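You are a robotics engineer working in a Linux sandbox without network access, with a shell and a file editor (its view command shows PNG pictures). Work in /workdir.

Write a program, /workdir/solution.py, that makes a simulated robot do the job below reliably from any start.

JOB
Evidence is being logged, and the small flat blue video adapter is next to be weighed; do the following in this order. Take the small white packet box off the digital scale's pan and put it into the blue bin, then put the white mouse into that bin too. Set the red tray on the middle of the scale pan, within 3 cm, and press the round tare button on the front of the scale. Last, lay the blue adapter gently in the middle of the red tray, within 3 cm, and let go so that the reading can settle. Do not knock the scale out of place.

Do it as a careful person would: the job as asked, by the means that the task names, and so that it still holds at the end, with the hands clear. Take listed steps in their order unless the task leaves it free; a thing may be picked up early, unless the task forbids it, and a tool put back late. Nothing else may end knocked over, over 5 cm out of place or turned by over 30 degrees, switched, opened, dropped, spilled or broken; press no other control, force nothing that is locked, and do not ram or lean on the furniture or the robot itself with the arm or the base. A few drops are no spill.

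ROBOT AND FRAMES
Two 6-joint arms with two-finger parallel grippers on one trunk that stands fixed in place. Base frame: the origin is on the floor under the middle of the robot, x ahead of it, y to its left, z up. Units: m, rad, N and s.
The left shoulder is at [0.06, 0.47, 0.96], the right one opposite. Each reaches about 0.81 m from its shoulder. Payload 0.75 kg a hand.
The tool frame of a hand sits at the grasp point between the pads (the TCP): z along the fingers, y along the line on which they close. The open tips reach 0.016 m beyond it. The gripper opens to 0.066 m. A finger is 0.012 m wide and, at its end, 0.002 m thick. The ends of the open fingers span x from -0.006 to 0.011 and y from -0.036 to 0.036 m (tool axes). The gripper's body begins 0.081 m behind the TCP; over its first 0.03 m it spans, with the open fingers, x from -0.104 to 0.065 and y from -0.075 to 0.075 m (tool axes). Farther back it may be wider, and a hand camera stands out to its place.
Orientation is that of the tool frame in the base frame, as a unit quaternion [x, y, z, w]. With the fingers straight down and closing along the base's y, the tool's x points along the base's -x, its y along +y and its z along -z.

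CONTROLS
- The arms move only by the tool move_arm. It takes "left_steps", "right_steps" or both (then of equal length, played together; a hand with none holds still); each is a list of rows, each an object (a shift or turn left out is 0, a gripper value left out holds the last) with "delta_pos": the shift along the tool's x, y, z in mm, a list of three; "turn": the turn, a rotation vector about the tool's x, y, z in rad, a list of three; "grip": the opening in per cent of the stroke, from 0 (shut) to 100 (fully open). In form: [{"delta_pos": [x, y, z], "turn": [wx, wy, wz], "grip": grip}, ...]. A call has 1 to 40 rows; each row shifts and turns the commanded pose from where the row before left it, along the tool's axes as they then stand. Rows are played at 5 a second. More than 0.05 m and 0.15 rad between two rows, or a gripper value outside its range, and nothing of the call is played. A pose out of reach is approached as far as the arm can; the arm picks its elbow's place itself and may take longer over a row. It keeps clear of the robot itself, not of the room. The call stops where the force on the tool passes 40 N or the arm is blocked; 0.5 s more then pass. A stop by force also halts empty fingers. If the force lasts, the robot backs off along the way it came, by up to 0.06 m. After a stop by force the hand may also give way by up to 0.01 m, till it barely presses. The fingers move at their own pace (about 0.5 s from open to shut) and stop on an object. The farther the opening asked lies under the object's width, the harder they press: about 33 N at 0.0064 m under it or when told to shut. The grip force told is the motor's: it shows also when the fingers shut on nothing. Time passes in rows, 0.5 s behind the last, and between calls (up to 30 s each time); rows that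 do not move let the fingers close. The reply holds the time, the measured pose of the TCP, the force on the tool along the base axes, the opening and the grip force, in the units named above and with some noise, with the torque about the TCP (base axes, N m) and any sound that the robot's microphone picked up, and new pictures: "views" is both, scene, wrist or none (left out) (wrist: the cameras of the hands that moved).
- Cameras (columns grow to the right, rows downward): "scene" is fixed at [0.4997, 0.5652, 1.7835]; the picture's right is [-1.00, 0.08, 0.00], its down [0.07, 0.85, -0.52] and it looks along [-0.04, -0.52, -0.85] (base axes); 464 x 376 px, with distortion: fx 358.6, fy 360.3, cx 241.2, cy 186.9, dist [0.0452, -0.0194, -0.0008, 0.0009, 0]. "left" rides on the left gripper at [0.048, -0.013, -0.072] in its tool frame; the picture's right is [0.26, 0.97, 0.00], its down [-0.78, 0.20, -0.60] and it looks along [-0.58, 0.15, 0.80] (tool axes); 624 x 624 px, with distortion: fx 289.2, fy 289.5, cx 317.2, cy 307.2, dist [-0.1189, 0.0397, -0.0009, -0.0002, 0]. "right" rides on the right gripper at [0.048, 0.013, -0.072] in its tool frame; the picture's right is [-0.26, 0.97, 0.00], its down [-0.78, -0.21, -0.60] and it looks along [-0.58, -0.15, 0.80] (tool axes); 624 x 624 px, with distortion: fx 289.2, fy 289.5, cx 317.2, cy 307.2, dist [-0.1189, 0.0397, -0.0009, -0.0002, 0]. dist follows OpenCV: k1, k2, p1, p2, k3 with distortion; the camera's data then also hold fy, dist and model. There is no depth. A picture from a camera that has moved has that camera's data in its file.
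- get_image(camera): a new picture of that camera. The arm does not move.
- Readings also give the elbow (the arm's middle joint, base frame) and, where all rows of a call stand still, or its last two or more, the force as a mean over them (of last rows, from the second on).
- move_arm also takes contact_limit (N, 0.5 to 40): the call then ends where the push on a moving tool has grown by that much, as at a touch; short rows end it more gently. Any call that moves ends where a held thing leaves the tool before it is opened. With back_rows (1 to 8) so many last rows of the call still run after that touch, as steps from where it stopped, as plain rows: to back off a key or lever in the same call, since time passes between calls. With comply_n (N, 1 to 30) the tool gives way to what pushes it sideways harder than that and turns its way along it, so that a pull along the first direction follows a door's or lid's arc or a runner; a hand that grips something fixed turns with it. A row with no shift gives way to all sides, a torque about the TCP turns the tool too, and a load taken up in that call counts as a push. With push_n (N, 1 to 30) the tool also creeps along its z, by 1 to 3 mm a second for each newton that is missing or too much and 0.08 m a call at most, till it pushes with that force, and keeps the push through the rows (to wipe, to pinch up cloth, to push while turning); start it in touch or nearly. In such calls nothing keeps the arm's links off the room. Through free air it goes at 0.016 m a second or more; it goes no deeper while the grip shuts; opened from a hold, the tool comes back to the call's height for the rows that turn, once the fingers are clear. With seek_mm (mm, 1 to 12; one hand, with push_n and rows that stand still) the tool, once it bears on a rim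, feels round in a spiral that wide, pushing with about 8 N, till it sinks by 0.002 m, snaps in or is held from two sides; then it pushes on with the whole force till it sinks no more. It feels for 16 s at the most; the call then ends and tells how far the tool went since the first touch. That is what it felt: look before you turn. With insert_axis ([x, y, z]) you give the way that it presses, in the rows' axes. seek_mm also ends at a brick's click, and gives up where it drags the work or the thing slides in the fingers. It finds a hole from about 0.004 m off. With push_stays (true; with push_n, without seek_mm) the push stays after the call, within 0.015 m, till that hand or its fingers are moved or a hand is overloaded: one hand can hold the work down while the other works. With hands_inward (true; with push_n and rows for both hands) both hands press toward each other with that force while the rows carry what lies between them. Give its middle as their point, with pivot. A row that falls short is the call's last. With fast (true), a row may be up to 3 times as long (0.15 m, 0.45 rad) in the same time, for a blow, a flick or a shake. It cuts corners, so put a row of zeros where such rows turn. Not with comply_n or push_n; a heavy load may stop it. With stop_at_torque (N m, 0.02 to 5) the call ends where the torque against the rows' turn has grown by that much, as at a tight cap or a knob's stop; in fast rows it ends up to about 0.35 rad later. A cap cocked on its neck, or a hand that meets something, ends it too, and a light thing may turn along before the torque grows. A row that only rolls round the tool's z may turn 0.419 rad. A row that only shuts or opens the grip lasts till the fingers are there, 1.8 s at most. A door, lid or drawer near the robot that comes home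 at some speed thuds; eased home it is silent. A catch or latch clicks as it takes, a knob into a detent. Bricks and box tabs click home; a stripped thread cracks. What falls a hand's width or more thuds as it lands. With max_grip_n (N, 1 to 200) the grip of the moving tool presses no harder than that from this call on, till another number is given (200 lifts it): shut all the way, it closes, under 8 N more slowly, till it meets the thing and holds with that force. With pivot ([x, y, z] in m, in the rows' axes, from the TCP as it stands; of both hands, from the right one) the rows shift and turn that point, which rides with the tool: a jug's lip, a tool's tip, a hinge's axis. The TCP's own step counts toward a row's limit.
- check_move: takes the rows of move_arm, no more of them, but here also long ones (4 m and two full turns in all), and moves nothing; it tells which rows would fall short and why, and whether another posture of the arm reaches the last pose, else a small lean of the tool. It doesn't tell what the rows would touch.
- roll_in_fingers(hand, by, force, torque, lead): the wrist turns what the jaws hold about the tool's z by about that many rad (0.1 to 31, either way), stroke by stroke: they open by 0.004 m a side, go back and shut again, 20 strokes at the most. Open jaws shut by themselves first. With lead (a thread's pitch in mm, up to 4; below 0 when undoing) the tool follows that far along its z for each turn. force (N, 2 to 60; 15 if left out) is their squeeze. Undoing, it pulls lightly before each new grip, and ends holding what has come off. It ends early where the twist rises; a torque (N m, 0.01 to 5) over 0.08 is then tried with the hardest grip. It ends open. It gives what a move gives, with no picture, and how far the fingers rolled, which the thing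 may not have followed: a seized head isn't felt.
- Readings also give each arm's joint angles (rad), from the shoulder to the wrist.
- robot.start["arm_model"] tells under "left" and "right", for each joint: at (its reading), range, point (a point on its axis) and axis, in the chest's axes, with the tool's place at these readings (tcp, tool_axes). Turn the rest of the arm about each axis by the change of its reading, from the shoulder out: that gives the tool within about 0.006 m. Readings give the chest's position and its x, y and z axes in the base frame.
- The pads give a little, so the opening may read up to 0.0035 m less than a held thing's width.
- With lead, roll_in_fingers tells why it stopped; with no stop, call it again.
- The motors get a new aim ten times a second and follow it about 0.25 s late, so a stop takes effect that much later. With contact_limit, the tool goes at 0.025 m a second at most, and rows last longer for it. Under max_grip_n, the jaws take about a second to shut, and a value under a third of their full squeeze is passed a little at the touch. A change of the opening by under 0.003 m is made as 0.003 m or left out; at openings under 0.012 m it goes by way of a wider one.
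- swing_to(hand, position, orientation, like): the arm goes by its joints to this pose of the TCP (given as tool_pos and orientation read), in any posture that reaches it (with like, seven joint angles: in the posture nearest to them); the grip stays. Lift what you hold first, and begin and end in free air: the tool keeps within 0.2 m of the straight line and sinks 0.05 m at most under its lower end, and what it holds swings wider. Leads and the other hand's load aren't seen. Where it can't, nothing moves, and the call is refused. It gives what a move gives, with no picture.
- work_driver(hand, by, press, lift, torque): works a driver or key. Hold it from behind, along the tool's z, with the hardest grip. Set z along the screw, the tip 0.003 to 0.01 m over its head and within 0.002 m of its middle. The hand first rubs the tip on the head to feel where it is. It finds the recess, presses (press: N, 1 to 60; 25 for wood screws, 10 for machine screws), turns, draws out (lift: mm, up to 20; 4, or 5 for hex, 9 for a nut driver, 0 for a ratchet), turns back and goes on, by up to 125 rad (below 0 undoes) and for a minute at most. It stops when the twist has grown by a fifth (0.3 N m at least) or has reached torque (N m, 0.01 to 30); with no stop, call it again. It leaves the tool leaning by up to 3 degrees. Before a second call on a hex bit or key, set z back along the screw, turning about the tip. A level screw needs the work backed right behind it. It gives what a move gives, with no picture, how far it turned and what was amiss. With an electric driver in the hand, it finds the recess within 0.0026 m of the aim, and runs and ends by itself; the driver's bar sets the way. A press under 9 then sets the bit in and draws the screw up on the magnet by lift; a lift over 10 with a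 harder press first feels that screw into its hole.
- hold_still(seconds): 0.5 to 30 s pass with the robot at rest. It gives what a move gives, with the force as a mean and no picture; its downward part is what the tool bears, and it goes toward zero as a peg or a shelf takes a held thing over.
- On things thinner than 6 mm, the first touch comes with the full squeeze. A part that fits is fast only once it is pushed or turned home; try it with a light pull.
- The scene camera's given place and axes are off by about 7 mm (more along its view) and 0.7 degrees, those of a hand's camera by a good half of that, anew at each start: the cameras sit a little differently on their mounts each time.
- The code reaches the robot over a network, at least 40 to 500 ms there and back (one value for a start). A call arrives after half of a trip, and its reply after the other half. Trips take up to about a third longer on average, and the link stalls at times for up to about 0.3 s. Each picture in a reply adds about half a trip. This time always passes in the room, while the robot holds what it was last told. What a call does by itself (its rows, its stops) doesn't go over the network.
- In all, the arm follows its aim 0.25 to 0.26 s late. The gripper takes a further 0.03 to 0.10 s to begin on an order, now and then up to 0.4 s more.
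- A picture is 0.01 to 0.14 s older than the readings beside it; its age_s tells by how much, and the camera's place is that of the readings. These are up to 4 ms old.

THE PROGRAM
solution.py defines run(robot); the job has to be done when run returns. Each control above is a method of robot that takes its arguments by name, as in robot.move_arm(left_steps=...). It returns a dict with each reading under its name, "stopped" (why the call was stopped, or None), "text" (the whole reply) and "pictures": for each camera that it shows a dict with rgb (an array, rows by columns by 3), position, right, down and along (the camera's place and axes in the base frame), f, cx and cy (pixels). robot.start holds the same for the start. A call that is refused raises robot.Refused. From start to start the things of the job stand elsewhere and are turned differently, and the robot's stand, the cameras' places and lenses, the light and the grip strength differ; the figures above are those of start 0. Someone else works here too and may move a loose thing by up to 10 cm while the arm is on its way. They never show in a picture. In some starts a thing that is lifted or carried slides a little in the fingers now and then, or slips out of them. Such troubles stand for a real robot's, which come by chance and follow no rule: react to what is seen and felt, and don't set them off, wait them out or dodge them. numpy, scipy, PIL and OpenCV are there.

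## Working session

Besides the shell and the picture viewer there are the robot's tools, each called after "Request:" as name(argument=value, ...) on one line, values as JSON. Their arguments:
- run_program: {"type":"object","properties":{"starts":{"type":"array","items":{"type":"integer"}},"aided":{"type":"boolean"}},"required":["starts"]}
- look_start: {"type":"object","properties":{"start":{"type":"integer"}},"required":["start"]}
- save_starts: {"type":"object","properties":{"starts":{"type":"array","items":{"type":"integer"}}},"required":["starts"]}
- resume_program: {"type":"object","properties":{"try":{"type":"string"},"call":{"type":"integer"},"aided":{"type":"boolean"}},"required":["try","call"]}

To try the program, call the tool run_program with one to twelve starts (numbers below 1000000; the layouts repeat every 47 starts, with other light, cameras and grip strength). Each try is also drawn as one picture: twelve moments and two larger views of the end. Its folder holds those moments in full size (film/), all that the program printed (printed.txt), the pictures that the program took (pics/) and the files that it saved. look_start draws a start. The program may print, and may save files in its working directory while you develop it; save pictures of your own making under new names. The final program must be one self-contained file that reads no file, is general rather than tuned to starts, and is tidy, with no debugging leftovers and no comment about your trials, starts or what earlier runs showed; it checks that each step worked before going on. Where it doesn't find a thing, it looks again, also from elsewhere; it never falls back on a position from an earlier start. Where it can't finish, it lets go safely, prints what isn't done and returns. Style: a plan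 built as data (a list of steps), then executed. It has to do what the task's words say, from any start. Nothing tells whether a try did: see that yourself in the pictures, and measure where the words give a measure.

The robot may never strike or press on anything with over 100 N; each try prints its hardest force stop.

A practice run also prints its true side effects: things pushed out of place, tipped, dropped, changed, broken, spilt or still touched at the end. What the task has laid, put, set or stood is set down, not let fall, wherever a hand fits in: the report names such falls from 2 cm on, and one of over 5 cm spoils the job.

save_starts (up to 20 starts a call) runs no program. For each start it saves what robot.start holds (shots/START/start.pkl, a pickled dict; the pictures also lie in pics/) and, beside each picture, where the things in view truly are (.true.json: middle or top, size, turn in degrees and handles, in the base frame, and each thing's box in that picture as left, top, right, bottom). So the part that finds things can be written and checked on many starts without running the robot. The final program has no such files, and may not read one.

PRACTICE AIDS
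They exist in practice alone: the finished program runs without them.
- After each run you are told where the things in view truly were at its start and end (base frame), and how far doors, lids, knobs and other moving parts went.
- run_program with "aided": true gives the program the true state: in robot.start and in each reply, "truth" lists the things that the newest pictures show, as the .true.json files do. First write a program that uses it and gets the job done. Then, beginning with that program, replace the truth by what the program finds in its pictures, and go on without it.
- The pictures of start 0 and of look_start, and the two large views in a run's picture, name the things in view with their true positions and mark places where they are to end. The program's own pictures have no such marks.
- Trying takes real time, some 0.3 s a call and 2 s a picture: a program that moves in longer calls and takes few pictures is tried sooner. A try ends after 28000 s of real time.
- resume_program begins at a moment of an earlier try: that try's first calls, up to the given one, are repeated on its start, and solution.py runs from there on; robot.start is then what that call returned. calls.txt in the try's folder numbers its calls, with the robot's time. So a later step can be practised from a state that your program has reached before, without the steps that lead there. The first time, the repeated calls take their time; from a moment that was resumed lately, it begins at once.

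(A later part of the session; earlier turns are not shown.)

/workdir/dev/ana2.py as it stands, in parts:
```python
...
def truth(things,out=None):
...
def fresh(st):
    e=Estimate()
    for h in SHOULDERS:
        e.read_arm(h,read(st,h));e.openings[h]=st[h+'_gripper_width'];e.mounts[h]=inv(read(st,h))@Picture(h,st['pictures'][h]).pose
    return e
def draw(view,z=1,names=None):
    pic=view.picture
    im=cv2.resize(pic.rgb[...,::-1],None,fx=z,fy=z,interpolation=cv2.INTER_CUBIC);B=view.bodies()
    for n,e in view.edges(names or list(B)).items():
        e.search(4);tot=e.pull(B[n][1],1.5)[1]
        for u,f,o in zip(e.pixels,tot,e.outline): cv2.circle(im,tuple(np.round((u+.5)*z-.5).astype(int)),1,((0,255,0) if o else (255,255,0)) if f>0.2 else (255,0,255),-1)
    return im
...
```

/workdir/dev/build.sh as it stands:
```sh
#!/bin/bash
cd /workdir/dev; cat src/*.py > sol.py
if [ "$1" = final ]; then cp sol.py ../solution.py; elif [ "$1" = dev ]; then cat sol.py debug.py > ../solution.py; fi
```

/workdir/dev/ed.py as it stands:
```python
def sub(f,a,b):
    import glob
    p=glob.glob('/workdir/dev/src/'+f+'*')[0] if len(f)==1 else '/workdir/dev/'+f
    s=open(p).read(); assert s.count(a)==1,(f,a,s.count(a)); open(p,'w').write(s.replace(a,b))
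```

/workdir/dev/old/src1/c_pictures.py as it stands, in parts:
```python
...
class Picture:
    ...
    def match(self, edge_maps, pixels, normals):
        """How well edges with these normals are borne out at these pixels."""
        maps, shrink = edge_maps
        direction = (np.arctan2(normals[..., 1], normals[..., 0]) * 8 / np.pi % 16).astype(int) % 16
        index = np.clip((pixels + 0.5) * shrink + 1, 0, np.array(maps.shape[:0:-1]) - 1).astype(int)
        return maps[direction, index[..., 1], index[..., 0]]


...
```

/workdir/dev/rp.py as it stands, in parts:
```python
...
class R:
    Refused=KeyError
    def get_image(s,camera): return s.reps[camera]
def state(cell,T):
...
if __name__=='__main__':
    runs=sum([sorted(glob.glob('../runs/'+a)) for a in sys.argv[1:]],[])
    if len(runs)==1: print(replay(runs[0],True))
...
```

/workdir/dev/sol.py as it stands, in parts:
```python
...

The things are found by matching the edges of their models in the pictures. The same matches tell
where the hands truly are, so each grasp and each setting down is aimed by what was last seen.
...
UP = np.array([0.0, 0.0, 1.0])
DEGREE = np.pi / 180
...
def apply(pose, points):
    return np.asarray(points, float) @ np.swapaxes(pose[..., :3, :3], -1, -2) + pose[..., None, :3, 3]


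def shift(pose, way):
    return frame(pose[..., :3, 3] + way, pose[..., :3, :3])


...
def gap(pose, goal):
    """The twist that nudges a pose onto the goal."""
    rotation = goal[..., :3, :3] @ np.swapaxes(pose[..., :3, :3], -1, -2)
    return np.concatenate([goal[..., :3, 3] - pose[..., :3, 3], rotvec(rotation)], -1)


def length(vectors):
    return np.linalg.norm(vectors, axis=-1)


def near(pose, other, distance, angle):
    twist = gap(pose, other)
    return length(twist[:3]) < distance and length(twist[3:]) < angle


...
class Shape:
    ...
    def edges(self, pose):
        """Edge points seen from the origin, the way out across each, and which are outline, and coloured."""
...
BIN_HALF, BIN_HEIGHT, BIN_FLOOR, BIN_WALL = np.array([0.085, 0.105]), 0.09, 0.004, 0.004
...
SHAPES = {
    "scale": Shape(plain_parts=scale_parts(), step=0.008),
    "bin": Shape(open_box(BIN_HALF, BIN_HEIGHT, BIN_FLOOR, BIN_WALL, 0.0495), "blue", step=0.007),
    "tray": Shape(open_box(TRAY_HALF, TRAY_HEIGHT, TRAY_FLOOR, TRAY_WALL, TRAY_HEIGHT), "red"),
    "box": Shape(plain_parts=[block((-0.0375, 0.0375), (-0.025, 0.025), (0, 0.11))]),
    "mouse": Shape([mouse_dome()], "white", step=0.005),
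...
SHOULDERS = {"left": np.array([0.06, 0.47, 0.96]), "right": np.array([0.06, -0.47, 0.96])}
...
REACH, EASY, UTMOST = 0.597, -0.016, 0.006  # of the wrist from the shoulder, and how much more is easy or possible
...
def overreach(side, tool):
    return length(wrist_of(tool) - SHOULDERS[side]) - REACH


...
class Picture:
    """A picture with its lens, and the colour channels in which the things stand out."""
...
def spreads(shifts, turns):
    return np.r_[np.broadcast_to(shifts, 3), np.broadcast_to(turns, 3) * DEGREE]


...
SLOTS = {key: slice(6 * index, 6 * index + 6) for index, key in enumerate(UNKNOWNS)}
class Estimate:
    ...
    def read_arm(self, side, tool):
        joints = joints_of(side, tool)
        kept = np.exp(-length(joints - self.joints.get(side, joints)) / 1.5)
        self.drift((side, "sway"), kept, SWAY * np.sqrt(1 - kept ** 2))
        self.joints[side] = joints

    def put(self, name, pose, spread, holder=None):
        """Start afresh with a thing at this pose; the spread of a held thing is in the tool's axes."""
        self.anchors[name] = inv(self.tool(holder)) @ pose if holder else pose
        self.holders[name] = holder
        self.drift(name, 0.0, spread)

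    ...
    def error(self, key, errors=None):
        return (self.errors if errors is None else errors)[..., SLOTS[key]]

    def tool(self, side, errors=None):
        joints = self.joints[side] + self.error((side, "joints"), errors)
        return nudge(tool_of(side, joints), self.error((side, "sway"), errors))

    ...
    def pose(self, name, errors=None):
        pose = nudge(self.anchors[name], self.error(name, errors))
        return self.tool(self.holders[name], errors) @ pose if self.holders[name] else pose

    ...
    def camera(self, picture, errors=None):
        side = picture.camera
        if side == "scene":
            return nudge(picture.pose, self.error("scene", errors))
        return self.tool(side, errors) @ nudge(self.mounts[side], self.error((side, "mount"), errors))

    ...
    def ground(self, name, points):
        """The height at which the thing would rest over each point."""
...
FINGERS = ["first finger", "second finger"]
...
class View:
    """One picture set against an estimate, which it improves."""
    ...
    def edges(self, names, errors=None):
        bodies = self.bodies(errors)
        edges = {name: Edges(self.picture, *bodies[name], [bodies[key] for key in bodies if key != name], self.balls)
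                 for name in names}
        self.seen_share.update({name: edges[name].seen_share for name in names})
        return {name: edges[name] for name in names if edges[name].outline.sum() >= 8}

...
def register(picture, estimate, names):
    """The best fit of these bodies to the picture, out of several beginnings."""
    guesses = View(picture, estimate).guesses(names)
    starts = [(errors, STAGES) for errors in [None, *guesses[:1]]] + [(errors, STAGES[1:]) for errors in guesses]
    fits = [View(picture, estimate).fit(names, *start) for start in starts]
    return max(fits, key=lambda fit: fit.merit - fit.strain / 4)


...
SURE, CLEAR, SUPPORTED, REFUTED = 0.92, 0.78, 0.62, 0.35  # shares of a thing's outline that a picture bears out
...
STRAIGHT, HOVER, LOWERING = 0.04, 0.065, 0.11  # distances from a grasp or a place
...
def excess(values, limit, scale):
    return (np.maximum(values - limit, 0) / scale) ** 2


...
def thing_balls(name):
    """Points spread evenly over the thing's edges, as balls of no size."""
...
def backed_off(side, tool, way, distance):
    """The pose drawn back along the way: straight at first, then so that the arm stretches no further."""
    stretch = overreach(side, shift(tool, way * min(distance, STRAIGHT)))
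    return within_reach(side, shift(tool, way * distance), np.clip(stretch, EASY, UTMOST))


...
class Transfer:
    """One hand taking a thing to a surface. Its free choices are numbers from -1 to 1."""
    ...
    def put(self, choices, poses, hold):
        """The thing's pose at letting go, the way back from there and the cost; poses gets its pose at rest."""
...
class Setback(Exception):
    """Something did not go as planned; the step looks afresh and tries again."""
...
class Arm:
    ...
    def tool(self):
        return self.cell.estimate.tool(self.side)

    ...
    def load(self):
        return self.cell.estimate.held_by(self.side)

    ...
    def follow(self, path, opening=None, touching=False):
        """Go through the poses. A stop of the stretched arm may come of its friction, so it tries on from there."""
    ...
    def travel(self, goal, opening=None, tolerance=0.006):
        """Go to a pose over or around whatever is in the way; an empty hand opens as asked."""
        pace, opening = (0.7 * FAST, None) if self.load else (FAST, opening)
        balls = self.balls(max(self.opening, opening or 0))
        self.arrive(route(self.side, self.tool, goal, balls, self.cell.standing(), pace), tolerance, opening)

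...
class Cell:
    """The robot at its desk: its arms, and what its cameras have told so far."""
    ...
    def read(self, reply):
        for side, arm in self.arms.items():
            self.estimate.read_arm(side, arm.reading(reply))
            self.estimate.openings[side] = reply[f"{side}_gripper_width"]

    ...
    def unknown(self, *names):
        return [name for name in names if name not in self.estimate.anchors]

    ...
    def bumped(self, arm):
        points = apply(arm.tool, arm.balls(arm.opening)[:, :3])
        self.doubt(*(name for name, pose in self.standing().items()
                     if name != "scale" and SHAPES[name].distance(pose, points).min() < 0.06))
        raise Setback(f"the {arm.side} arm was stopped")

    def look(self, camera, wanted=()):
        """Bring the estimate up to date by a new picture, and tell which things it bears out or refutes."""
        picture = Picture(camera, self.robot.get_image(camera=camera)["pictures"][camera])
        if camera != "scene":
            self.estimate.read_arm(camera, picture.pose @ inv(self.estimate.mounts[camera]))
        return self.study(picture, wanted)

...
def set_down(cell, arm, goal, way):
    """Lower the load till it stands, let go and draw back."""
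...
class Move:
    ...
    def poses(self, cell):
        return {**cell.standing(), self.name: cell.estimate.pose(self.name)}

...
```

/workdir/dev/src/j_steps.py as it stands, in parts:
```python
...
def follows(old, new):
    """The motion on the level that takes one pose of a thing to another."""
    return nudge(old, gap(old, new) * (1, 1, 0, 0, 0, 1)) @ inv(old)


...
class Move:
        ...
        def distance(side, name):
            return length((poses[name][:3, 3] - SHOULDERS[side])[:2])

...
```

```bash
cd /workdir/dev; cat > z5.py <<'EOF'
from rp import *
import sys
r='../runs/'+sys.argv[1]
C=load(r);T=truth(C[0][2]['truth'])
rob=R();rob.start=C[0][2];cell=Cell(rob)
first=[i for i,c in enumerate(C) if c[0]=='get_image']
for i in range(1,first[0]): cell.read(C[i][2])
rob.reps={C[i][1]['camera']:C[i][2] for i in first[:3]}
for i in first[:3]: truth(C[i][2].get('truth') or [],T)
ims=[]
for cam,w in (('scene',[]),('right',['bin','tray','mouse']),('scene',[]),('left',['adapter']),('right',[])):
    v=cell.look(cam,w);e=cell.estimate
    print(cam,state(cell,T),v)
    print('   sd',{n:np.round(np.sqrt(np.diag(e.spread)[SLOTS[n]][:2])*1000) for n in e.anchors},'rj',np.degrees(e.error(('right','joints'))),'scene',e.error('scene')*1000)
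    if cam=='scene': ims.append(draw(View(Picture(cam,rob.reps[cam]['pictures'][cam]),e),2))
cv2.imwrite('/tmp/m.png',np.hstack(ims))
# true arm errors
e=fresh(C[0][2])
for n in T: e.put(n,T[n],spreads(0.0005,0.2))
for i in range(1,first[0]):
    for s in SHOULDERS: e.read_arm(s,read(C[i][2],s))
pic=Picture('right',rob.reps['right']['pictures']['right']);e=register(pic,e,FINGERS).estimate
for k in range(3):
    v=register(pic,e,list(T));print(v.support,v.strain,np.degrees(v.estimate.error(('right','joints'))),gap(e.camera(pic),v.estimate.camera(pic))*spreads(1000,3282))
EOF
OMP_NUM_THREADS=1 python3 z5.py 014_start36
```

```text
scene (' sca(-1 -13) box(0 -13)', np.float64(0.8624470085328441)) {'scale': np.True_, 'box': np.True_}
   sd {'scale': array([11.,  9.]), 'box': array([12.,  9.])} rj [0. 0. 0. 0. 0. 0.] scene [-0.021  0.17   4.553 -3.992 -0.784  0.076]
right (' sca(1 -20) bin(0 20) tra(-2 13) box(2 -20) mou(-3 27)', np.float64(47.4092050435485)) {'first finger': np.True_, 'second finger': np.True_, 'bin': True, 'tray': True, 'mouse': True}
   sd {'scale': array([7., 6.]), 'box': array([7., 7.]), 'bin': array([7., 7.]), 'tray': array([7., 6.]), 'mouse': array([7., 6.])} rj [ 0.609  0.215 -0.135 -0.791  0.041 -0.433] scene [ 0.148 -4.603  3.061 -6.453 -1.355  1.181]
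scene (' sca(-6 -2) bin(-5 29) tra(-7 17) box(-5 -1) mou(-11 37)', np.float64(39.93700239995141)) {'scale': np.True_, 'box': np.True_, 'tray': np.True_}
   sd {'scale': array([5., 5.]), 'box': array([5., 5.]), 'bin': array([7., 6.]), 'tray': array([7., 5.]), 'mouse': array([6., 6.])} rj [ 0.694  0.044 -0.696 -0.03   1.103 -0.811] scene [-0.093 -5.288 15.141 13.912  2.598 -2.144]
left (' sca(-3 -2) bin(-3 29) tra(-5 17) box(-3 -1) mou(-9 37) ada(1 -1)', np.float64(40.10250938381886)) {'first finger': np.True_, 'second finger': np.True_, 'adapter': True}
   sd {'scale': array([5., 5.]), 'box': array([5., 5.]), 'bin': array([6., 6.]), 'tray': array([6., 5.]), 'mouse': array([6., 5.]), 'adapter': array([7., 5.])} rj [ 0.659  0.228 -0.772 -0.045  0.943 -0.778] scene [ 2.265 -5.059 15.21  13.991  1.927 -3.267]
right (' sca(-3 -3) bin(-3 28) tra(-5 19) box(-3 -2) mou(-8 36) ada(1 -2)', np.float64(39.13907412160318)) {'bin': np.True_, 'tray': np.True_, 'mouse': np.True_, 'first finger': np.True_, 'second finger': np.True_}
   sd {'scale': array([5., 5.]), 'box': array([5., 5.]), 'bin': array([6., 5.]), 'tray': array([6., 5.]), 'mouse': array([5., 5.]), 'adapter': array([7., 5.])} rj [ 0.9    0.349 -0.742 -0.345  0.91  -0.575] scene [ 2.341 -6.647 15.627 14.765  2.088 -2.822]
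{'bin': np.float64(0.7491322498754132), 'mouse': np.float64(0.8317197405553542), 'tray': np.float64(0.9939203787773924), 'scale': np.float64(1.0)} 5.754456279199067 [ 0.924 -0.588  1.082 -2.573 -0.923  0.222] [-2.732 -1.089 -5.91  -2.45  -1.572  0.018]
{'bin': np.float64(0.7493584500436544), 'mouse': np.float64(0.8205060235218171), 'tray': np.float64(0.9964897351746829), 'scale': np.float64(1.0)} 5.7433228436695005 [ 0.922 -0.6    1.075 -2.565 -0.904  0.234] [-2.821 -1.099 -5.818 -2.439 -1.568  0.005]
{'bin': np.float64(0.7505816293099928), 'mouse': np.float64(0.8542348355956833), 'tray': np.float64(0.9937939743232802), 'scale': np.float64(1.0)} 5.94716240210768 [ 0.938 -0.591  1.071 -2.589 -0.906  0.217] [-2.778 -1.074 -5.822 -2.471 -1.575  0.032]
```

```bash
cd /workdir/dev; cat > z3b.py <<'EOF'
import re,glob,numpy as np,collections
H=collections.defaultdict(list)
for f in sorted(glob.glob('../runs/01[34]*/dbg.txt')):
    if 'start36' in f: continue
    for l in open(f):
        m=re.match(r'#(\d+) look (\w+)',l)
        if not m: continue
        for x in re.finditer(r'\| ([a-z]+)([!?]?) ([-\d.]+)/([\d.]+) \((\S+) (\S+) (\S+) y([^ )]+)\)',l):
            sh=float(x[4]);H[x[1],m[2]=='scene',0 if sh<0.15 else 1 if sh<0.35 else 2].append(float(x[3]))
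for k,v in sorted(H.items()): print(k,len(v),np.percentile(v,[2,5,10,25,50]).round(2))
EOF
python3 z3b.py
```

```text
('ada', False, 1) 2 [0.69 0.7  0.71 0.74 0.8 ]
('ada', False, 2) 102 [0.82 0.89 0.93 0.97 0.99]
('ada', True, 2) 115 [0.96 0.97 0.98 0.99 1.  ]
('bin', False, 0) 106 [0.11 0.5  0.7  0.93 1.  ]
('bin', False, 1) 211 [-0.03  0.37  0.64  0.92  0.98]
('bin', False, 2) 221 [0.13 0.67 0.76 0.92 0.99]
('bin', True, 1) 15 [0.41 0.53 0.65 0.78 0.88]
('bin', True, 2) 120 [0.51 0.54 0.66 0.8  0.91]
('box', False, 0) 24 [0.78 0.82 0.88 1.   1.  ]
('box', False, 1) 71 [0.77 0.9  0.95 1.   1.  ]
('box', False, 2) 172 [0.92 0.95 0.98 0.99 1.  ]
('box', True, 0) 2 [1. 1. 1. 1. 1.]
('box', True, 1) 6 [0.99 0.99 1.   1.   1.  ]
('box', True, 2) 137 [0.96 0.97 0.98 0.99 1.  ]
('mou', False, 0) 1 [0.94 0.94 0.94 0.94 0.94]
('mou', False, 1) 15 [0.59 0.7  0.8  0.9  0.96]
('mou', False, 2) 149 [0.77 0.81 0.86 0.92 0.96]
('mou', True, 1) 15 [0.68 0.71 0.78 0.95 0.98]
('mou', True, 2) 78 [0.78 0.83 0.86 0.94 0.98]
('sca', False, 0) 243 [0.75 0.86 0.92 0.97 1.  ]
('sca', False, 1) 151 [0.72 0.76 0.79 0.9  0.95]
('sca', False, 2) 234 [0.79 0.84 0.89 0.94 0.97]
('sca', True, 2) 184 [0.93 0.94 0.95 0.98 0.99]
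('tra', False, 0) 18 [0.56 0.7  0.78 0.9  1.  ]
('tra', False, 1) 40 [0.31 0.44 0.89 0.95 1.  ]
('tra', False, 2) 308 [0.55 0.72 0.79 0.87 0.98]
('tra', True, 0) 3 [0.42 0.46 0.52 0.7  1.  ]
('tra', True, 1) 9 [0.99 0.99 1.   1.   1.  ]
('tra', True, 2) 98 [0.9  0.91 0.91 0.96 0.99]
```

```bash
cd /workdir/dev; cat > /tmp/e1.py <<'EOF'
from ed import sub
sub('f','''SURE, CLEAR, SUPPORTED, REFUTED = 0.92, 0.78, 0.62, 0.35  # shares of a thing's outline that a picture bears out
''','')
sub('e','''STAGES = ((7''','''SURE, CLEAR, SUPPORTED, REFUTED = 0.92, 0.78, 0.62, 0.35  # shares of a thing's outline that a picture bears out
STAGES = ((7''')
sub('e','''        self.support, self.seen_share = {}, {}''','''        self.support, self.seen_share, self.vague = {}, {}, {}''')
sub('e','''                poses = varied[name][1]
                slopes[name] = edges[name].by_twist @ gap(poses[0], poses[1:]).T / 1e-6
''','''                twists = gap(varied[name][1][0], varied[name][1][1:]).T / 1e-6
                self.vague[name] = np.trace(twists[:3] @ estimate.spread @ twists[:3].T) > 0.013 ** 2
                slopes[name] = edges[name].by_twist @ twists
''')
sub('e','''        self.found_edges = edges
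        return self
''','''        self.found_edges = edges
        return self

    def trusts(self, name):
        """Whether a match can be relied on. Edges without colour are easily mistaken, most so if the place is vague."""
        if name not in self.support or name in FINGERS or SHAPES[name].colour:
            return self.support.get(name, 1) >= SUPPORTED
        if self.vague[name]:
            return self.support[name] >= SURE and self.seen_share[name] > 0.25
        return self.support[name] >= CLEAR
''')
sub('i','''            if other.support.get("scale", 0) > max(SURE, view.support["scale"] + 0.2) and other.seen_share["scale"] > 0.25:
''','''            if "scale" in other.support and other.trusts("scale"):
''')
sub('i','''        if min(supports.values(), default=1) < SUPPORTED:
            names = [name for name in names if supports.get(name, 1) >= SUPPORTED]
''','''        if not all(map(view.trusts, names)):
            names = list(filter(view.trusts, names))
''')
sub('i','''        verdicts = {name: support >= SUPPORTED for name, support in supports.items()
                    if (support >= SUPPORTED and shares[name] > 0.2) or (support < REFUTED and shares[name] > 0.3)}
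''','''        verdicts = {name: name in names for name, support in supports.items()
                    if (name in names and shares[name] > 0.2) or (support < REFUTED and shares[name] > 0.3)}
''')
EOF
PYTHONPATH=. python3 /tmp/e1.py; export OMP_NUM_THREADS=1; bash build.sh; python3 rp.py 014_start36; time python3 rp.py '01[34]*'
```

```text
014_start36 survey 8  sca(3 -7) bin(7 -6) tra(5 -5) box(4 -7) mou(2 0) ada(20 -4)
   #7 right ['bin'] 4  sca(-1 -11) bin(2 -12) tra(1 -12) box(1 -11) mou(-1 -9) ada(20 -4) sca box mou bin
   #9 right ['mouse'] 4  sca(-0 -11) bin(1 -12) tra(1 -12) box(1 -10) mou(-2 -10) ada(20 -4) sca box mou bin
   #12 right ['box'] 4  sca(1 -6) bin(2 -8) tra(3 -7) box(4 -6) mou(-0 -5) ada(20 -4) sca box bin
   #15 right ['box'] 4  sca(1 -6) bin(2 -8) tra(2 -7) box(2 -6) mou(-1 -5) ada(20 -4) sca box
   #19 right ['box'] 4  sca(1 -5) bin(2 -6) tra(3 -6) box(2 -5) mou(-0 -4) ada(20 -4) sca box bin
   #24 right ['box'] 4  sca(2 -5) bin(2 -6) tra(3 -5) box(1 -3) mou(-0 -3) ada(20 -4) sca box bin
013_start10 [7 6 6 6 6] |  sca(4 -1) bin(7 -2) tra(6 -4) box(6 -2) mou(2 -0) ada(4 -1)
013_start11 [6 6 6 6] |  sca(6 -3) bin(6 -4) tra(5 -4) box(6 -4) mou(3 1) ada(7 -3)
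013_start12 [3 2 2 2] |  sca(5 -1) bin(7 -2) tra(5 -2) box(6 -2) mou(5 -1) ada(19 -10)
013_start14 [6 9 9 9] |  sca(-1 6) bin(4 3) tra(-0 3) box(0 5) mou(-4 7) ada(37 -125)
013_start15 [6 4 4 4] |  sca(1 -2) bin(1 -4) tra(-0 -4) box(1 -2) mou(-0 0) ada(19 -8)
013_start16 [4 2 2 2] |  sca(2 -2) bin(2 -2) tra(1 -3) box(2 -2) mou(1 -2) ada(14 9)
013_start17 [9 6 6 6] |  sca(6 1) bin(6 -1) tra(5 -2) box(7 1) mou(2 4) ada(18 -0)
013_start26 [3 4 3 3] |  sca(-2 0) bin(-2 -0) tra(-3 -2) box(-1 -0) mou(-4 0) ada(5 2)
013_start30 [4 5 5 5] |  sca(-1 2) bin(-0 4) tra(-2 -1) box(0 2) ada(-4 2)
013_start45 [4 3 3 3] |  sca(2 -0) bin(1 -1) tra(1 -1) box(1 -0) mou(1 1) ada(2 1)
013_start6 [4 4 4 4] |  sca(0 1) bin(2 1) tra(2 -1) box(2 0) mou(-1 2) ada(11 1)
013_start9 [7 7 7 7] |  sca(2 -5) bin(1 -8) tra(-1 -6) box(3 -6) mou(5 -2) ada(15 -18)
014_start18 [7 8 3 2 2] |  sca(3 -2) bin(2 -3) tra(1 -2) box(3 -3) mou(2 -1) ada(22 6)
014_start19 [4 4 2 2 3] |  sca(5 -2) bin(4 -3) tra(2 -3) box(5 -3) mou(3 -2) ada(27 11)
014_start20 [72 71  5  1  2  2] |  sca(7 -4) bin(8 -5) tra(8 -5) box(8 -5) mou(7 -5) ada(7 -1)
014_start21 [5 4 3 2 2] |  sca(6 -2) bin(6 -2) tra(5 -3) box(6 -4) mou(5 -3) ada(24 3)
014_start22 [3 2 2 2 2] |  sca(7 0) bin(8 -0) tra(9 -1) box(8 -0) mou(7 0) ada(21 8)
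014_start24 [ 7 10 11 12 12 12  9 10  4  3  4] |  sca(5 2) bin(5 -2) tra(3 0) box(5 2) mou(3 2) ada(6 3)
014_start25 [4 3 2 2 2] |  sca(0 -1) bin(0 -2) tra(0 -1) box(0 -1) mou(-1 -1) ada(18 8)
014_start30 [6 7 3 2 2] |  sca(-1 -1) bin(-0 -2) tra(-1 -2) box(-2 -0) mou(-1 0) ada(-3 -0)
014_start34 [7 3 6 3 3 2] |  sca(-2 1) bin(1 1) tra(0 -1) box(-0 -0) mou(-0 -1) ada(1 1)
014_start36 [8 4 4 4 4 4 4] |  sca(2 -5) bin(2 -6) tra(3 -5) box(1 -3) mou(-0 -3) ada(20 -4)
014_start6 [4 4 4 4 4 4] |  sca(2 3) bin(5 3) tra(6 2) box(4 3) mou(4 1) ada(12 3)
014_start9 [151 151  36  36 112] |  sca(-5 -9) bin(-8 -6) box(-10 -86) mou(2 25) ada(15 -17)
real	3m29.684s
user	6m42.839s
sys	0m3.108s
```

```bash
cd /workdir/dev; export OMP_NUM_THREADS=1; python3 rp.py 014_start9 & python3 rp.py 014_start20; wait; python3 rp.py 013_start14; grep look ../runs/014_start9/dbg.txt | head -8 | cut -c1-330
```

```text
014_start20 survey 72  sca(3 -8) bin(-8 61) tra(4 -7) box(2 -10) mou(5 -2) ada(24 1)
   #6 scene ['bin'] 71  sca(6 -9) bin(-5 59) tra(7 -10) box(4 -11) mou(6 -6) ada(6 -6) sca box tra mou bin ada
   #8 right ['bin'] 5  sca(7 -6) bin(8 -7) tra(9 -7) box(6 -9) mou(7 -4) ada(7 -4) sca box bin
   #10 right ['mouse'] 1  sca(6 -5) bin(7 -6) tra(6 -6) box(5 -6) mou(5 -6) ada(6 -2) sca box tra mou bin
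   #12 right ['box'] 2  sca(7 -4) bin(8 -5) tra(8 -5) box(8 -5) mou(7 -5) ada(7 -1) sca box bin
   #15 right ['box'] 2  sca(7 -4) bin(8 -5) tra(8 -5) box(8 -5) mou(7 -5) ada(7 -1) sca box bin
014_start9 survey 151  sca(3 -18) bin(4 -24) box(3 -18) mou(129 61) ada(15 -17)
   #7 right ['bin'] 151  sca(3 -18) bin(4 -24) box(3 -18) mou(129 61) ada(15 -17) mou! bin!
   #9 right ['mouse'] 36  sca(-5 -10) bin(-8 -7) box(-6 -9) mou(2 25) ada(15 -17) mou bin
   #12 right ['box'] 36  sca(-5 -10) bin(-8 -7) box(-6 -9) mou(2 25) ada(15 -17) bin!
   #15 right ['box'] 112  sca(-5 -9) bin(-8 -6) box(-10 -86) mou(2 25) ada(15 -17) bin! box
013_start14 survey 6  sca(-4 4) bin(-2 3) tra(-3 1) box(-4 4) mou(-7 5) ada(34 -127)
   #7 right ['bin'] 9  sca(-3 4) bin(3 2) tra(-1 1) box(-3 4) mou(-6 4) ada(34 -126) bin
   #11 right ['box'] 9  sca(-1 6) bin(4 3) tra(0 3) box(-0 5) mou(-4 7) ada(37 -125) sca box bin
   #14 right ['box'] 9  sca(-1 6) bin(4 3) tra(-0 3) box(0 5) mou(-4 7) ada(37 -125) sca box bin
#0 look scene ['scale', 'box'] 2.8s | sca 1.00/0.8 (9 -16 -0 y0) | box 1.00/1.0 (10 -14 0 y-1)
#3 look scene [] 0.3s | sca 1.00/0.8 (10 -16 -0 y0) | box 1.00/1.0 (10 -14 0 y-1)
#4 look right ['bin', 'tray', 'mouse'] 10.2s | sca? 1.00/0.1 (13 -12 -0 y0) | bin 1.00/1.0 (14 -12 0 y-1) | tra 1.00/1.0 (7 -9 1 y-2) | mou 1.00/0.8 (13 -7 1 y3) | 0 0.94/1.0 | 1 1.00/1.0
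#5 look left ['adapter'] 2.2s | sca 0.79/0.2 (14 -14 -0 y0) | ada 1.00/1.0 (9 -7 -0 y4) | 0 1.00/1.0 | 1 0.72/1.0
#7 look right ['bin'] 0.7s | sca? 1.00/0.1 (10 -14 0 y-0) | box? 1.00/0.1 (9 -14 -0 y-1) | bin 1.00/0.9 (8 -16 -0 y-1) | 0 0.75/1.0 | 1 0.99/1.0
#9 look right ['mouse'] 1.0s | sca 1.00/0.6 (9 -12 -0 y-0) | box 1.00/1.0 (8 -11 0 y-1) | bin 1.00/0.8 (5 -15 -0 y-1) | tra 1.00/0.6 (1 -11 1 y-1) | mou 1.00/1.0 (5 -11 1 y-1) | 0 0.97/1.0 | 1 0.98/1.0
#12 look right ['box'] 1.2s | sca 0.99/0.4 (10 -11 0 y-0) | box 1.00/0.7 (9 -11 -0 y-1) | bin 1.00/0.4 (6 -15 0 y-1) | 0? 0.40/1.0 | 1 0.97/1.0
#15 look right ['box'] 1.5s | sca 0.99/0.4 (10 -11 -0 y-1) | box 1.00/0.7 (9 -11 0 y-1) | bin 1.00/0.4 (6 -15 0 y-1) | 0! 0.33/1.0 | 1 0.98/1.0
```

```bash
cd /workdir/dev; cat > z5.py <<'EOF'
from rp import *
import sys
r='../runs/'+sys.argv[1];sol.RANDOM=np.random.default_rng(1)
C=load(r);T=truth(C[0][2]['truth'])
rob=R();rob.start=C[0][2];cell=Cell(rob)
first=[i for i,c in enumerate(C) if c[0]=='get_image']
for i in range(1,first[0]): cell.read(C[i][2])
rob.reps={C[i][1]['camera']:C[i][2] for i in first[:3]}
for i in first[:3]: truth(C[i][2].get('truth') or [],T)
ims=[]
for cam,w in (('scene',[]),('right',['bin','tray','mouse']),('scene',[]),('left',['adapter'])):
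    v=cell.look(cam,w);e=cell.estimate
    print(cam,state(cell,T),v)
    print('   sd',{n:np.round(np.sqrt(np.diag(e.spread)[SLOTS[n]][:2])*1000) for n in e.anchors},'rj',np.degrees(e.error(('right','joints'))),'mount',e.error(('right','mount'))*1000)
    im=draw(View(Picture(cam,rob.reps[cam]['pictures'][cam]),e),1 if cam!='scene' else 624/376);ims.append(im[:624])
cv2.imwrite('/tmp/m.png',np.hstack(ims[1:]))
EOF
OMP_NUM_THREADS=1 python3 z5.py 014_start9
```

```text
scene (' sca(9 -17) box(10 -16)', np.float64(0.8134899173799777)) {'scale': True, 'box': True}
   sd {'scale': array([13.,  8.]), 'box': array([13.,  8.])} rj [0. 0. 0. 0. 0. 0.] mount [0. 0. 0. 0. 0. 0.]
right (' sca(2 -18) box(2 -17) mou(128 62)', np.float64(148.61708992348406)) {'first finger': True, 'second finger': True, 'mouse': True}
   sd {'scale': array([11.,  8.]), 'box': array([11.,  8.]), 'mouse': array([13.,  8.])} rj [-0.528 -0.977 -1.581  1.688 -4.591  2.363] mount [-2.326 -5.23   2.302 -0.079 -6.382  3.329]
scene (' sca(3 -18) box(3 -17) mou(128 62)', np.float64(148.48585354528987)) {'scale': True, 'box': True}
   sd {'scale': array([11.,  7.]), 'box': array([11.,  8.]), 'mouse': array([13.,  8.])} rj [-0.533 -0.975 -1.579  1.689 -4.593  2.377] mount [-2.325 -5.229  2.303 -0.076 -6.39   3.334]
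left (' sca(3 -18) box(3 -17) mou(128 62) ada(15 -18)', np.float64(148.48577302161868)) {'first finger': True, 'second finger': True, 'adapter': True}
   sd {'scale': array([11.,  7.]), 'box': array([11.,  8.]), 'mouse': array([13.,  8.]), 'adapter': array([17., 20.])} rj [-0.533 -0.975 -1.579  1.689 -4.593  2.377] mount [-2.325 -5.229  2.303 -0.076 -6.39   3.334]
```

View /tmp/m.png

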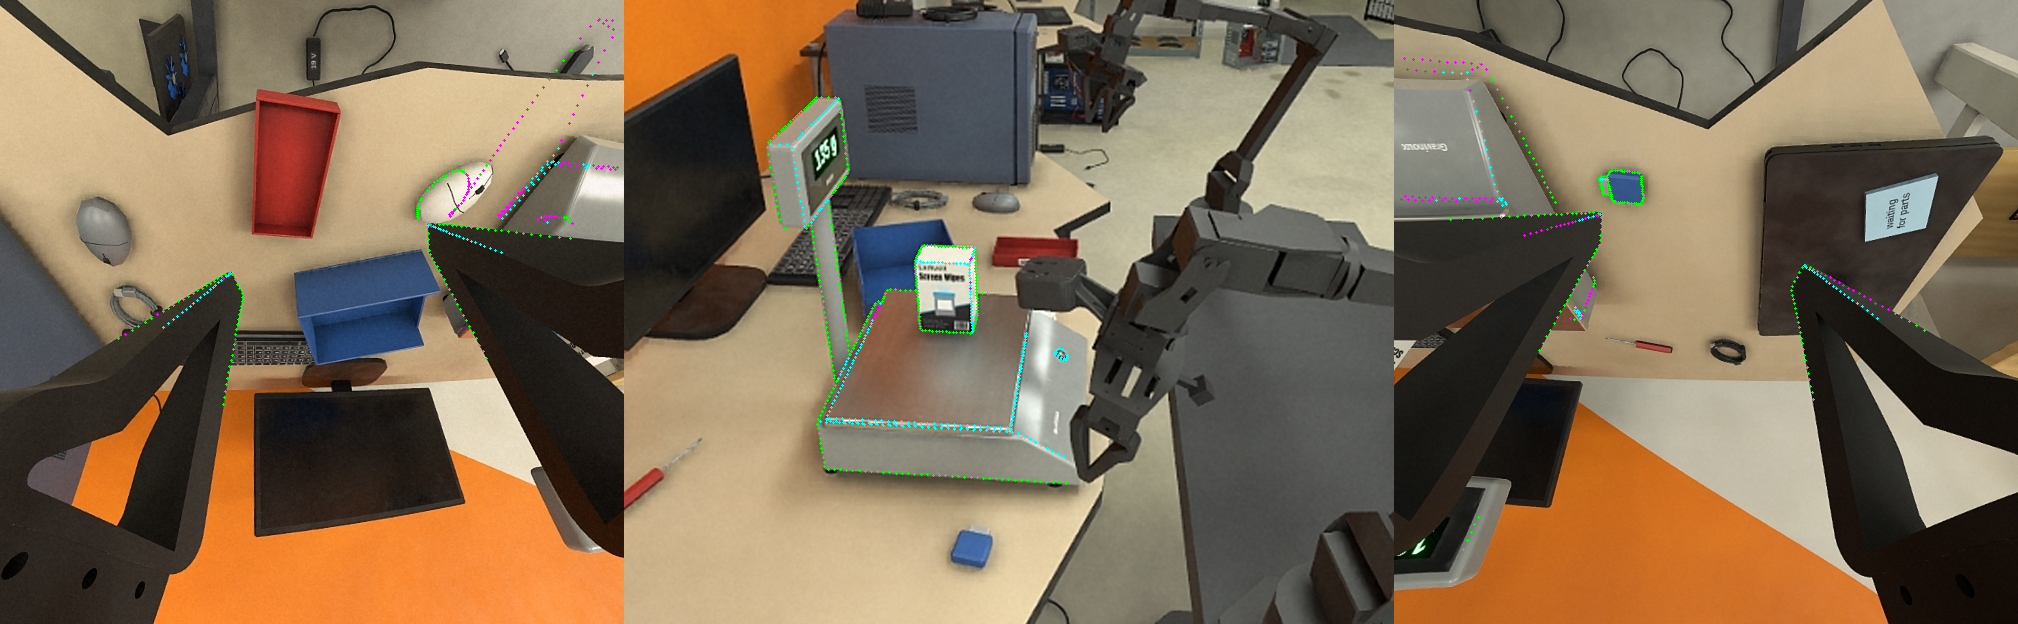

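```bash
cd /workdir/dev; cat > /tmp/e1.py <<'EOF'
from ed import sub
sub('i','''        if not all(map(view.trusts, names)):
            names = list(filter(view.trusts, names))
            view = register(picture, estimate, names)
        found = {}
''','''        while not all(map(view.trusts, view.support)):
            view = register(picture, estimate, list(filter(view.trusts, view.support)))
        names, found = list(view.support), {}
''')
sub('e','''        if name not in self.support or name in FINGERS or SHAPES[name].colour:
            return self.support.get(name, 1) >= SUPPORTED''','''        if name in FINGERS or SHAPES[name].colour:
            return self.support[name] >= SUPPORTED''')
sub('j','''        cell.look("scene", cell.unknown("bin", "tray"))
        cell.look("left", cell.unknown("scale", "adapter"))
''','''        cell.look("scene")
        cell.look("left", cell.unknown("scale", "adapter"))
        cell.look("scene")
''')
sub('j','''    """Look over the desk with all three cameras."""''','''    """Look over the desk with each hand's camera; the scene camera then ties what it found to the rest."""''')
EOF
PYTHONPATH=. python3 /tmp/e1.py; export OMP_NUM_THREADS=1; bash build.sh; time python3 rp.py '01[34]*'
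```

```text
013_start10 [6 7 6 6 6] |  sca(5 -1) bin(7 -2) tra(6 -5) box(6 -2) mou(1 -0) ada(4 -1)
013_start11 [6 6 6 6] |  sca(6 -3) bin(5 -4) tra(5 -3) box(7 -4) mou(3 1) ada(6 -3)
013_start12 [3 2 2 2] |  sca(7 -3) bin(8 -3) tra(6 -3) box(7 -3) mou(5 -3) ada(7 -2)
013_start14 [7 7 8 8] |  sca(3 2) bin(3 -2) tra(0 0) box(4 1) mou(-3 4) ada(7 3)
013_start15 [6 4 4 4] |  sca(2 -3) bin(2 -5) tra(0 -5) box(3 -3) mou(1 -1) ada(3 -0)
013_start16 [4 2 2 1] |  sca(3 -2) bin(2 -3) tra(2 -3) box(3 -3) mou(1 -3) ada(4 0)
013_start17 [8 7 6 6] |  sca(7 1) bin(6 -1) tra(6 -2) box(7 -0) mou(2 3) ada(8 2)
013_start26 [3 3 2 2] |  sca(-2 1) bin(-2 1) tra(-3 -1) box(-1 0) mou(-3 0) ada(1 2)
013_start30 [5 6 5 5] |  sca(-1 -0) bin(-2 -2) tra(-2 -2) box(-0 -0) mou(-3 3) ada(-3 0)
013_start45 [4 2 2 1] |  sca(2 -0) bin(1 -2) tra(2 -1) box(1 -0) mou(0 -1) ada(2 1)
013_start6 [4 4 4 4] |  sca(0 1) bin(2 1) tra(2 -1) box(2 0) mou(-1 2) ada(11 1)
013_start9 [7 7 7 7] |  sca(3 -6) bin(2 -9) tra(-0 -7) box(4 -7) mou(5 -3) ada(5 -1)
014_start18 [6 5 3 3 3] |  sca(4 -2) bin(3 -4) tra(1 -3) box(4 -3) mou(2 -2) ada(5 0)
014_start19 [4 4 3 3 3] |  sca(5 -2) bin(5 -4) tra(3 -3) box(5 -4) mou(3 -3) ada(7 -2)
014_start20 [ 6 50  4  1  2  2] |  sca(7 -4) bin(8 -6) tra(8 -5) box(9 -5) mou(7 -5) ada(8 -1)
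014_start21 [6 4 3 2 2] |  sca(6 -2) bin(6 -2) tra(6 -3) box(6 -4) mou(5 -3) ada(6 1)
014_start22 [4 3 2 2 2] |  sca(8 -0) bin(9 -1) tra(10 -1) box(9 -1) mou(7 -0) ada(8 2)
014_start24 [10 11 11 12 12 13 10 10  4  3  4] |  sca(6 2) bin(5 -2) tra(3 0) box(5 2) mou(3 2) ada(6 3)
014_start25 [4 2 2 2 2] |  sca(1 -2) bin(1 -3) tra(1 -2) box(1 -2) mou(-1 -1) ada(2 -0)
014_start30 [5 7 3 2 2] |  sca(-1 -0) bin(-0 -2) tra(-2 -1) box(-1 -0) mou(-1 -0) ada(-3 0)
014_start34 [7 3 7 3 3 2] |  sca(-1 0) bin(1 1) tra(0 -1) box(-0 -0) mou(0 -1) ada(-0 1)
014_start36 [5 4 4 4 4 4 4] |  sca(3 -5) bin(4 -7) tra(5 -5) box(2 -4) mou(1 -4) ada(3 -3)
014_start6 [4 4 4 3 4 4] |  sca(3 3) bin(5 4) tra(6 2) box(4 3) mou(4 1) ada(4 3)
014_start9 [8 8 5 5 5] |  sca(2 -5) bin(0 -8) tra(-3 -6) box(2 -5) mou(1 -6) ada(4 0)
real	3m43.688s
user	7m15.679s
sys	0m3.309s
```

```bash
cd /workdir/dev; cat > /tmp/e1.py <<'EOF'
from ed import sub
sub('b','''BIN_HALF, BIN_HEIGHT, BIN_FLOOR, BIN_WALL = np.array([0.085, 0.105]), 0.09, 0.004, 0.004
''','''BIN_HALF, BIN_HEIGHT, BIN_FRONT, BIN_FLOOR, BIN_WALL = np.array([0.085, 0.105]), 0.09, 0.0495, 0.004, 0.004
''')
sub('b','BIN_WALL, 0.0495), "blue"','BIN_WALL, BIN_FRONT), "blue"')
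sub('g','''def crowding(''','''def bin_rim():
    (a, b), high, low = BIN_HALF - BIN_WALL / 2, BIN_HEIGHT, BIN_FRONT
    corners = [(-a, -b, high), (-a, b, high), (a, b, high), (a, -b, high), (a, -b, low), (-a, -b, low)]
    return np.vstack([np.linspace(start, end, 9) for start, end in itertools.pairwise(corners)])


def crowding(''')
sub('g','''                here += crowding(place @ hold, thing_balls(self.name), others, 0.012, floor)
''','''                here += crowding(place @ hold, thing_balls(self.name), others, 0.012, floor)
            if hold is not None and self.owner == "bin":  # a thin wall could pass between the balls
                here += excess(-SHAPES[self.name].distance(place @ hold, rim, 0.004).min(-1), -0.004, 0.0006)
''')
sub('g','''        worst = 0
''','''        worst, rim = 0, apply(poses["bin"], bin_rim())
''')
sub('h','''        way_back = np.concatenate([path[-2::-1], self.tool[None]])[:4]
        self.follow(path, opening)
        tolerance += 0.003 * self.stretch
        for _ in range(3):
            before = self.tool
            if near(before, path[-1], tolerance, 10 * tolerance):
                break
            self.follow(path[-1:])
            left = length(np.minimum(gap(self.tool, path[-1])[:3], (1, 1, 0)))  # hanging low is not being blocked
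            if left > tolerance and near(self.tool, before, left / 4, 1):
                self.bias[:] = 0
                if left > 0.006 + 0.004 * self.stretch:
                    self.follow(way_back)
                    self.cell.bumped(self)
                break
''','''        way_back, before = np.concatenate([path[-2::-1], self.tool[None]])[:4], None
        for part in (path, path[-1:], path[-1:], path[-1:]):
            reply = self.follow(part, opening if before is None else None)
            allowed, way = tolerance + 0.003 * self.stretch, gap(self.tool, path[-1])[:3]
            left = length(np.minimum(way, (1, 1, 0)))  # hanging low is not being blocked
            borne = way[2] < -0.005 and reply[f"{self.side}_ft_force"][2] > BEARING
            stuck = before is not None and left > allowed and near(self.tool, before, left / 4, 1)
            if borne or stuck:
                self.bias[:] = 0
            if borne or (stuck and left > 0.006 + 0.004 * self.stretch):
                self.follow(way_back)
                self.cell.bumped(self)
            if stuck or near(self.tool, path[-1], allowed, 10 * allowed):
                return
            before = self.tool
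''')
sub('h','''STRETCHED = 0.65  # the elbow's bend
''','''STRETCHED = 0.65  # the elbow's bend
BEARING = 14.5  # N upwards, which friction in the joints alone does not reach
''')
sub('j','''            pose = cell.estimate.pose(name)
            if not near(pose, planned, 0.025, 15 * DEGREE):
                raise Setback(f"the {name} is not where it was")
            return backed_off(arm.side, follows(planned, pose) @ course.grasp, course.grasp_way, distance)
''','''            pose = cell.estimate.pose(name)
            grasp = follows(planned, pose) @ course.grasp
            if not near(pose, planned, 0.025, 15 * DEGREE) or overreach(arm.side, grasp) > UTMOST:
                raise Setback(f"the {name} is not where it was")
            return backed_off(arm.side, grasp, course.grasp_way, distance)
''')
EOF
PYTHONPATH=. python3 /tmp/e1.py; grep -n "PAN_TOP\|handicap" src/j_steps.py; cat fake.py | head -50
```

```text
101:        for handicap, transfers in options:
102:            if least > handicap + 5 * len(transfers + after):
104:                if course.cost + handicap < least:
105:                    best, least = course, course.cost + handicap
# kinematic stand-in to catch plain errors: replays start pictures, moves perfectly
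from ana2 import *
import sol
st,T=shot(2)
class R:
    start=st;Refused=RuntimeError
    def __init__(s): s.p={h:read(st,h) for h in SHOULDERS};s.w={h:0.066 for h in SHOULDERS};s.n=0
    def move_arm(s,left_steps=(),right_steps=(),**k):
        for h,rows in(('left',left_steps),('right',right_steps)):
            assert len(rows)<=40
            for r in rows:
                d=np.array(r.get('delta_pos',[0,0,0]))/1000;w=np.array(r.get('turn',[0,0,0]));assert length(d)<=0.05 and length(w)<=0.15
                s.p[h]=s.p[h]@frame(d,turn(w))
                if 'grip' in r: s.w[h]=max(r['grip']*0.00066,s.width if r['grip']==0 else 0)
            s.n+=len(rows)
        o=dict(stopped=None,text='click')
        for h in SHOULDERS: o.update({h+'_tool_pos':s.p[h][:3,3],h+'_orientation':Rotation.from_matrix(s.p[h][:3,:3]).as_quat(),h+'_gripper_width':s.w[h]})
        return o
r=R();c=Cell(r)
for n,p in T.items(): c.estimate.put(n,p,RESTING)
c.look=lambda *a:dict.fromkeys(SHAPES,True)
for k in range(8):
    if not open_steps(c): break
    step=open_steps(c)[0]
    r.width=HANDLING[step.name].width if step.name in HANDLING else 0;t=time.time()
    step.carry_out(c);print(step,r.n,time.time()-t)
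```

```bash
cd /workdir/dev; cat > /tmp/e1.py <<'EOF'
from ed import sub
sub('g','''        worst, rim = 0, apply(poses["bin"], bin_rim())
''','''        worst = 0
''')
sub('g','''                here += excess(-SHAPES[self.name].distance(place @ hold, rim, 0.004).min(-1), -0.004, 0.0006)
''','''                room = SHAPES[self.name].distance(place @ hold, apply(poses["bin"], bin_rim()), 0.004).min(-1)
                here += excess(-room, -0.004, 0.0006)
''')
sub('g','''def bin_rim():''','''@functools.cache
def bin_rim():''')
sub('j','''        options += [(8, [Transfer(taker''','''        detour = 15 if self.name in cell.courses else 8
        options += [(detour, [Transfer(taker''')
sub('j','''        options += [(detour, [Transfer(taker, self.name, "scale", False, hold), Transfer(putter, self.name, self.owner, self.centred)])
''','''        options += [(detour, [Transfer(taker, self.name, "scale", False, hold),
                              Transfer(putter, self.name, self.owner, self.centred)])
''')
sub('j','''def let_go(cell):
    """Put back what the hands still hold, and take them away."""
    for side, arm in cell.arms.items():
        if arm.load:
            course = cell.courses[arm.load]
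            arm.travel(backed_off(side, course.grasp, course.grasp_way, HOVER))
            set_down(cell, arm, course.grasp, course.grasp_way)
        cell.park(side)
''','''def put_back(cell, arm):
    """Take a load back to where it was picked up."""
    if arm.load:
        course = cell.courses[arm.load]
        arm.travel(backed_off(arm.side, course.grasp, course.grasp_way, HOVER))


def let_go(cell, arm):
    """Set a load down on what lies under it."""
    if arm.load:
        corners = apply(cell.estimate.pose(arm.load), SHAPES[arm.load].corners)
        height = (corners[:, 2] - cell.estimate.ground(arm.load, corners)).min()
        set_down(cell, arm, shift(arm.tool, -height * UP), UP)


def park(cell, arm):
    cell.park(arm.side)
''')
sub('j','''    for _ in range(3):
        with contextlib.suppress(Setback, robot.Refused):
            let_go(cell)
''','''    for arm, action in itertools.product(cell.arms.values(), 2 * (put_back, let_go, park)):
        with contextlib.suppress(Setback, robot.Refused):
            action(cell, arm)
''')
EOF
PYTHONPATH=. python3 /tmp/e1.py; export OMP_NUM_THREADS=1; bash build.sh dev; sed -i "s/h+'_gripper_width':s.w\[h\]})/h+'_gripper_width':s.w[h],h+'_ft_force':[0,0,0]})/" fake.py; time python3 fake.py
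```

```text
look over the desk 19 0.2423715591430664
find the things 31 0.15931224822998047
find the things 46 0.23355817794799805
put the box into the bin 224 14.766653537750244
put the mouse into the bin 424 4.141318321228027
put the tray on the scale 685 8.69763970375061
press the tare button 792 0.21000885963439941
put the adapter into the tray 1062 3.964109182357788
real	0m36.603s
user	0m36.420s
sys	0m0.164s
```

```bash
cd /workdir/dev; python3 - <<'EOF'
from ed import sub
sub('j','2 * (put_back, let_go, park)','(put_back, put_back, let_go, park, park)')
EOF
bash build.sh dev
```

```text
(no output)
```

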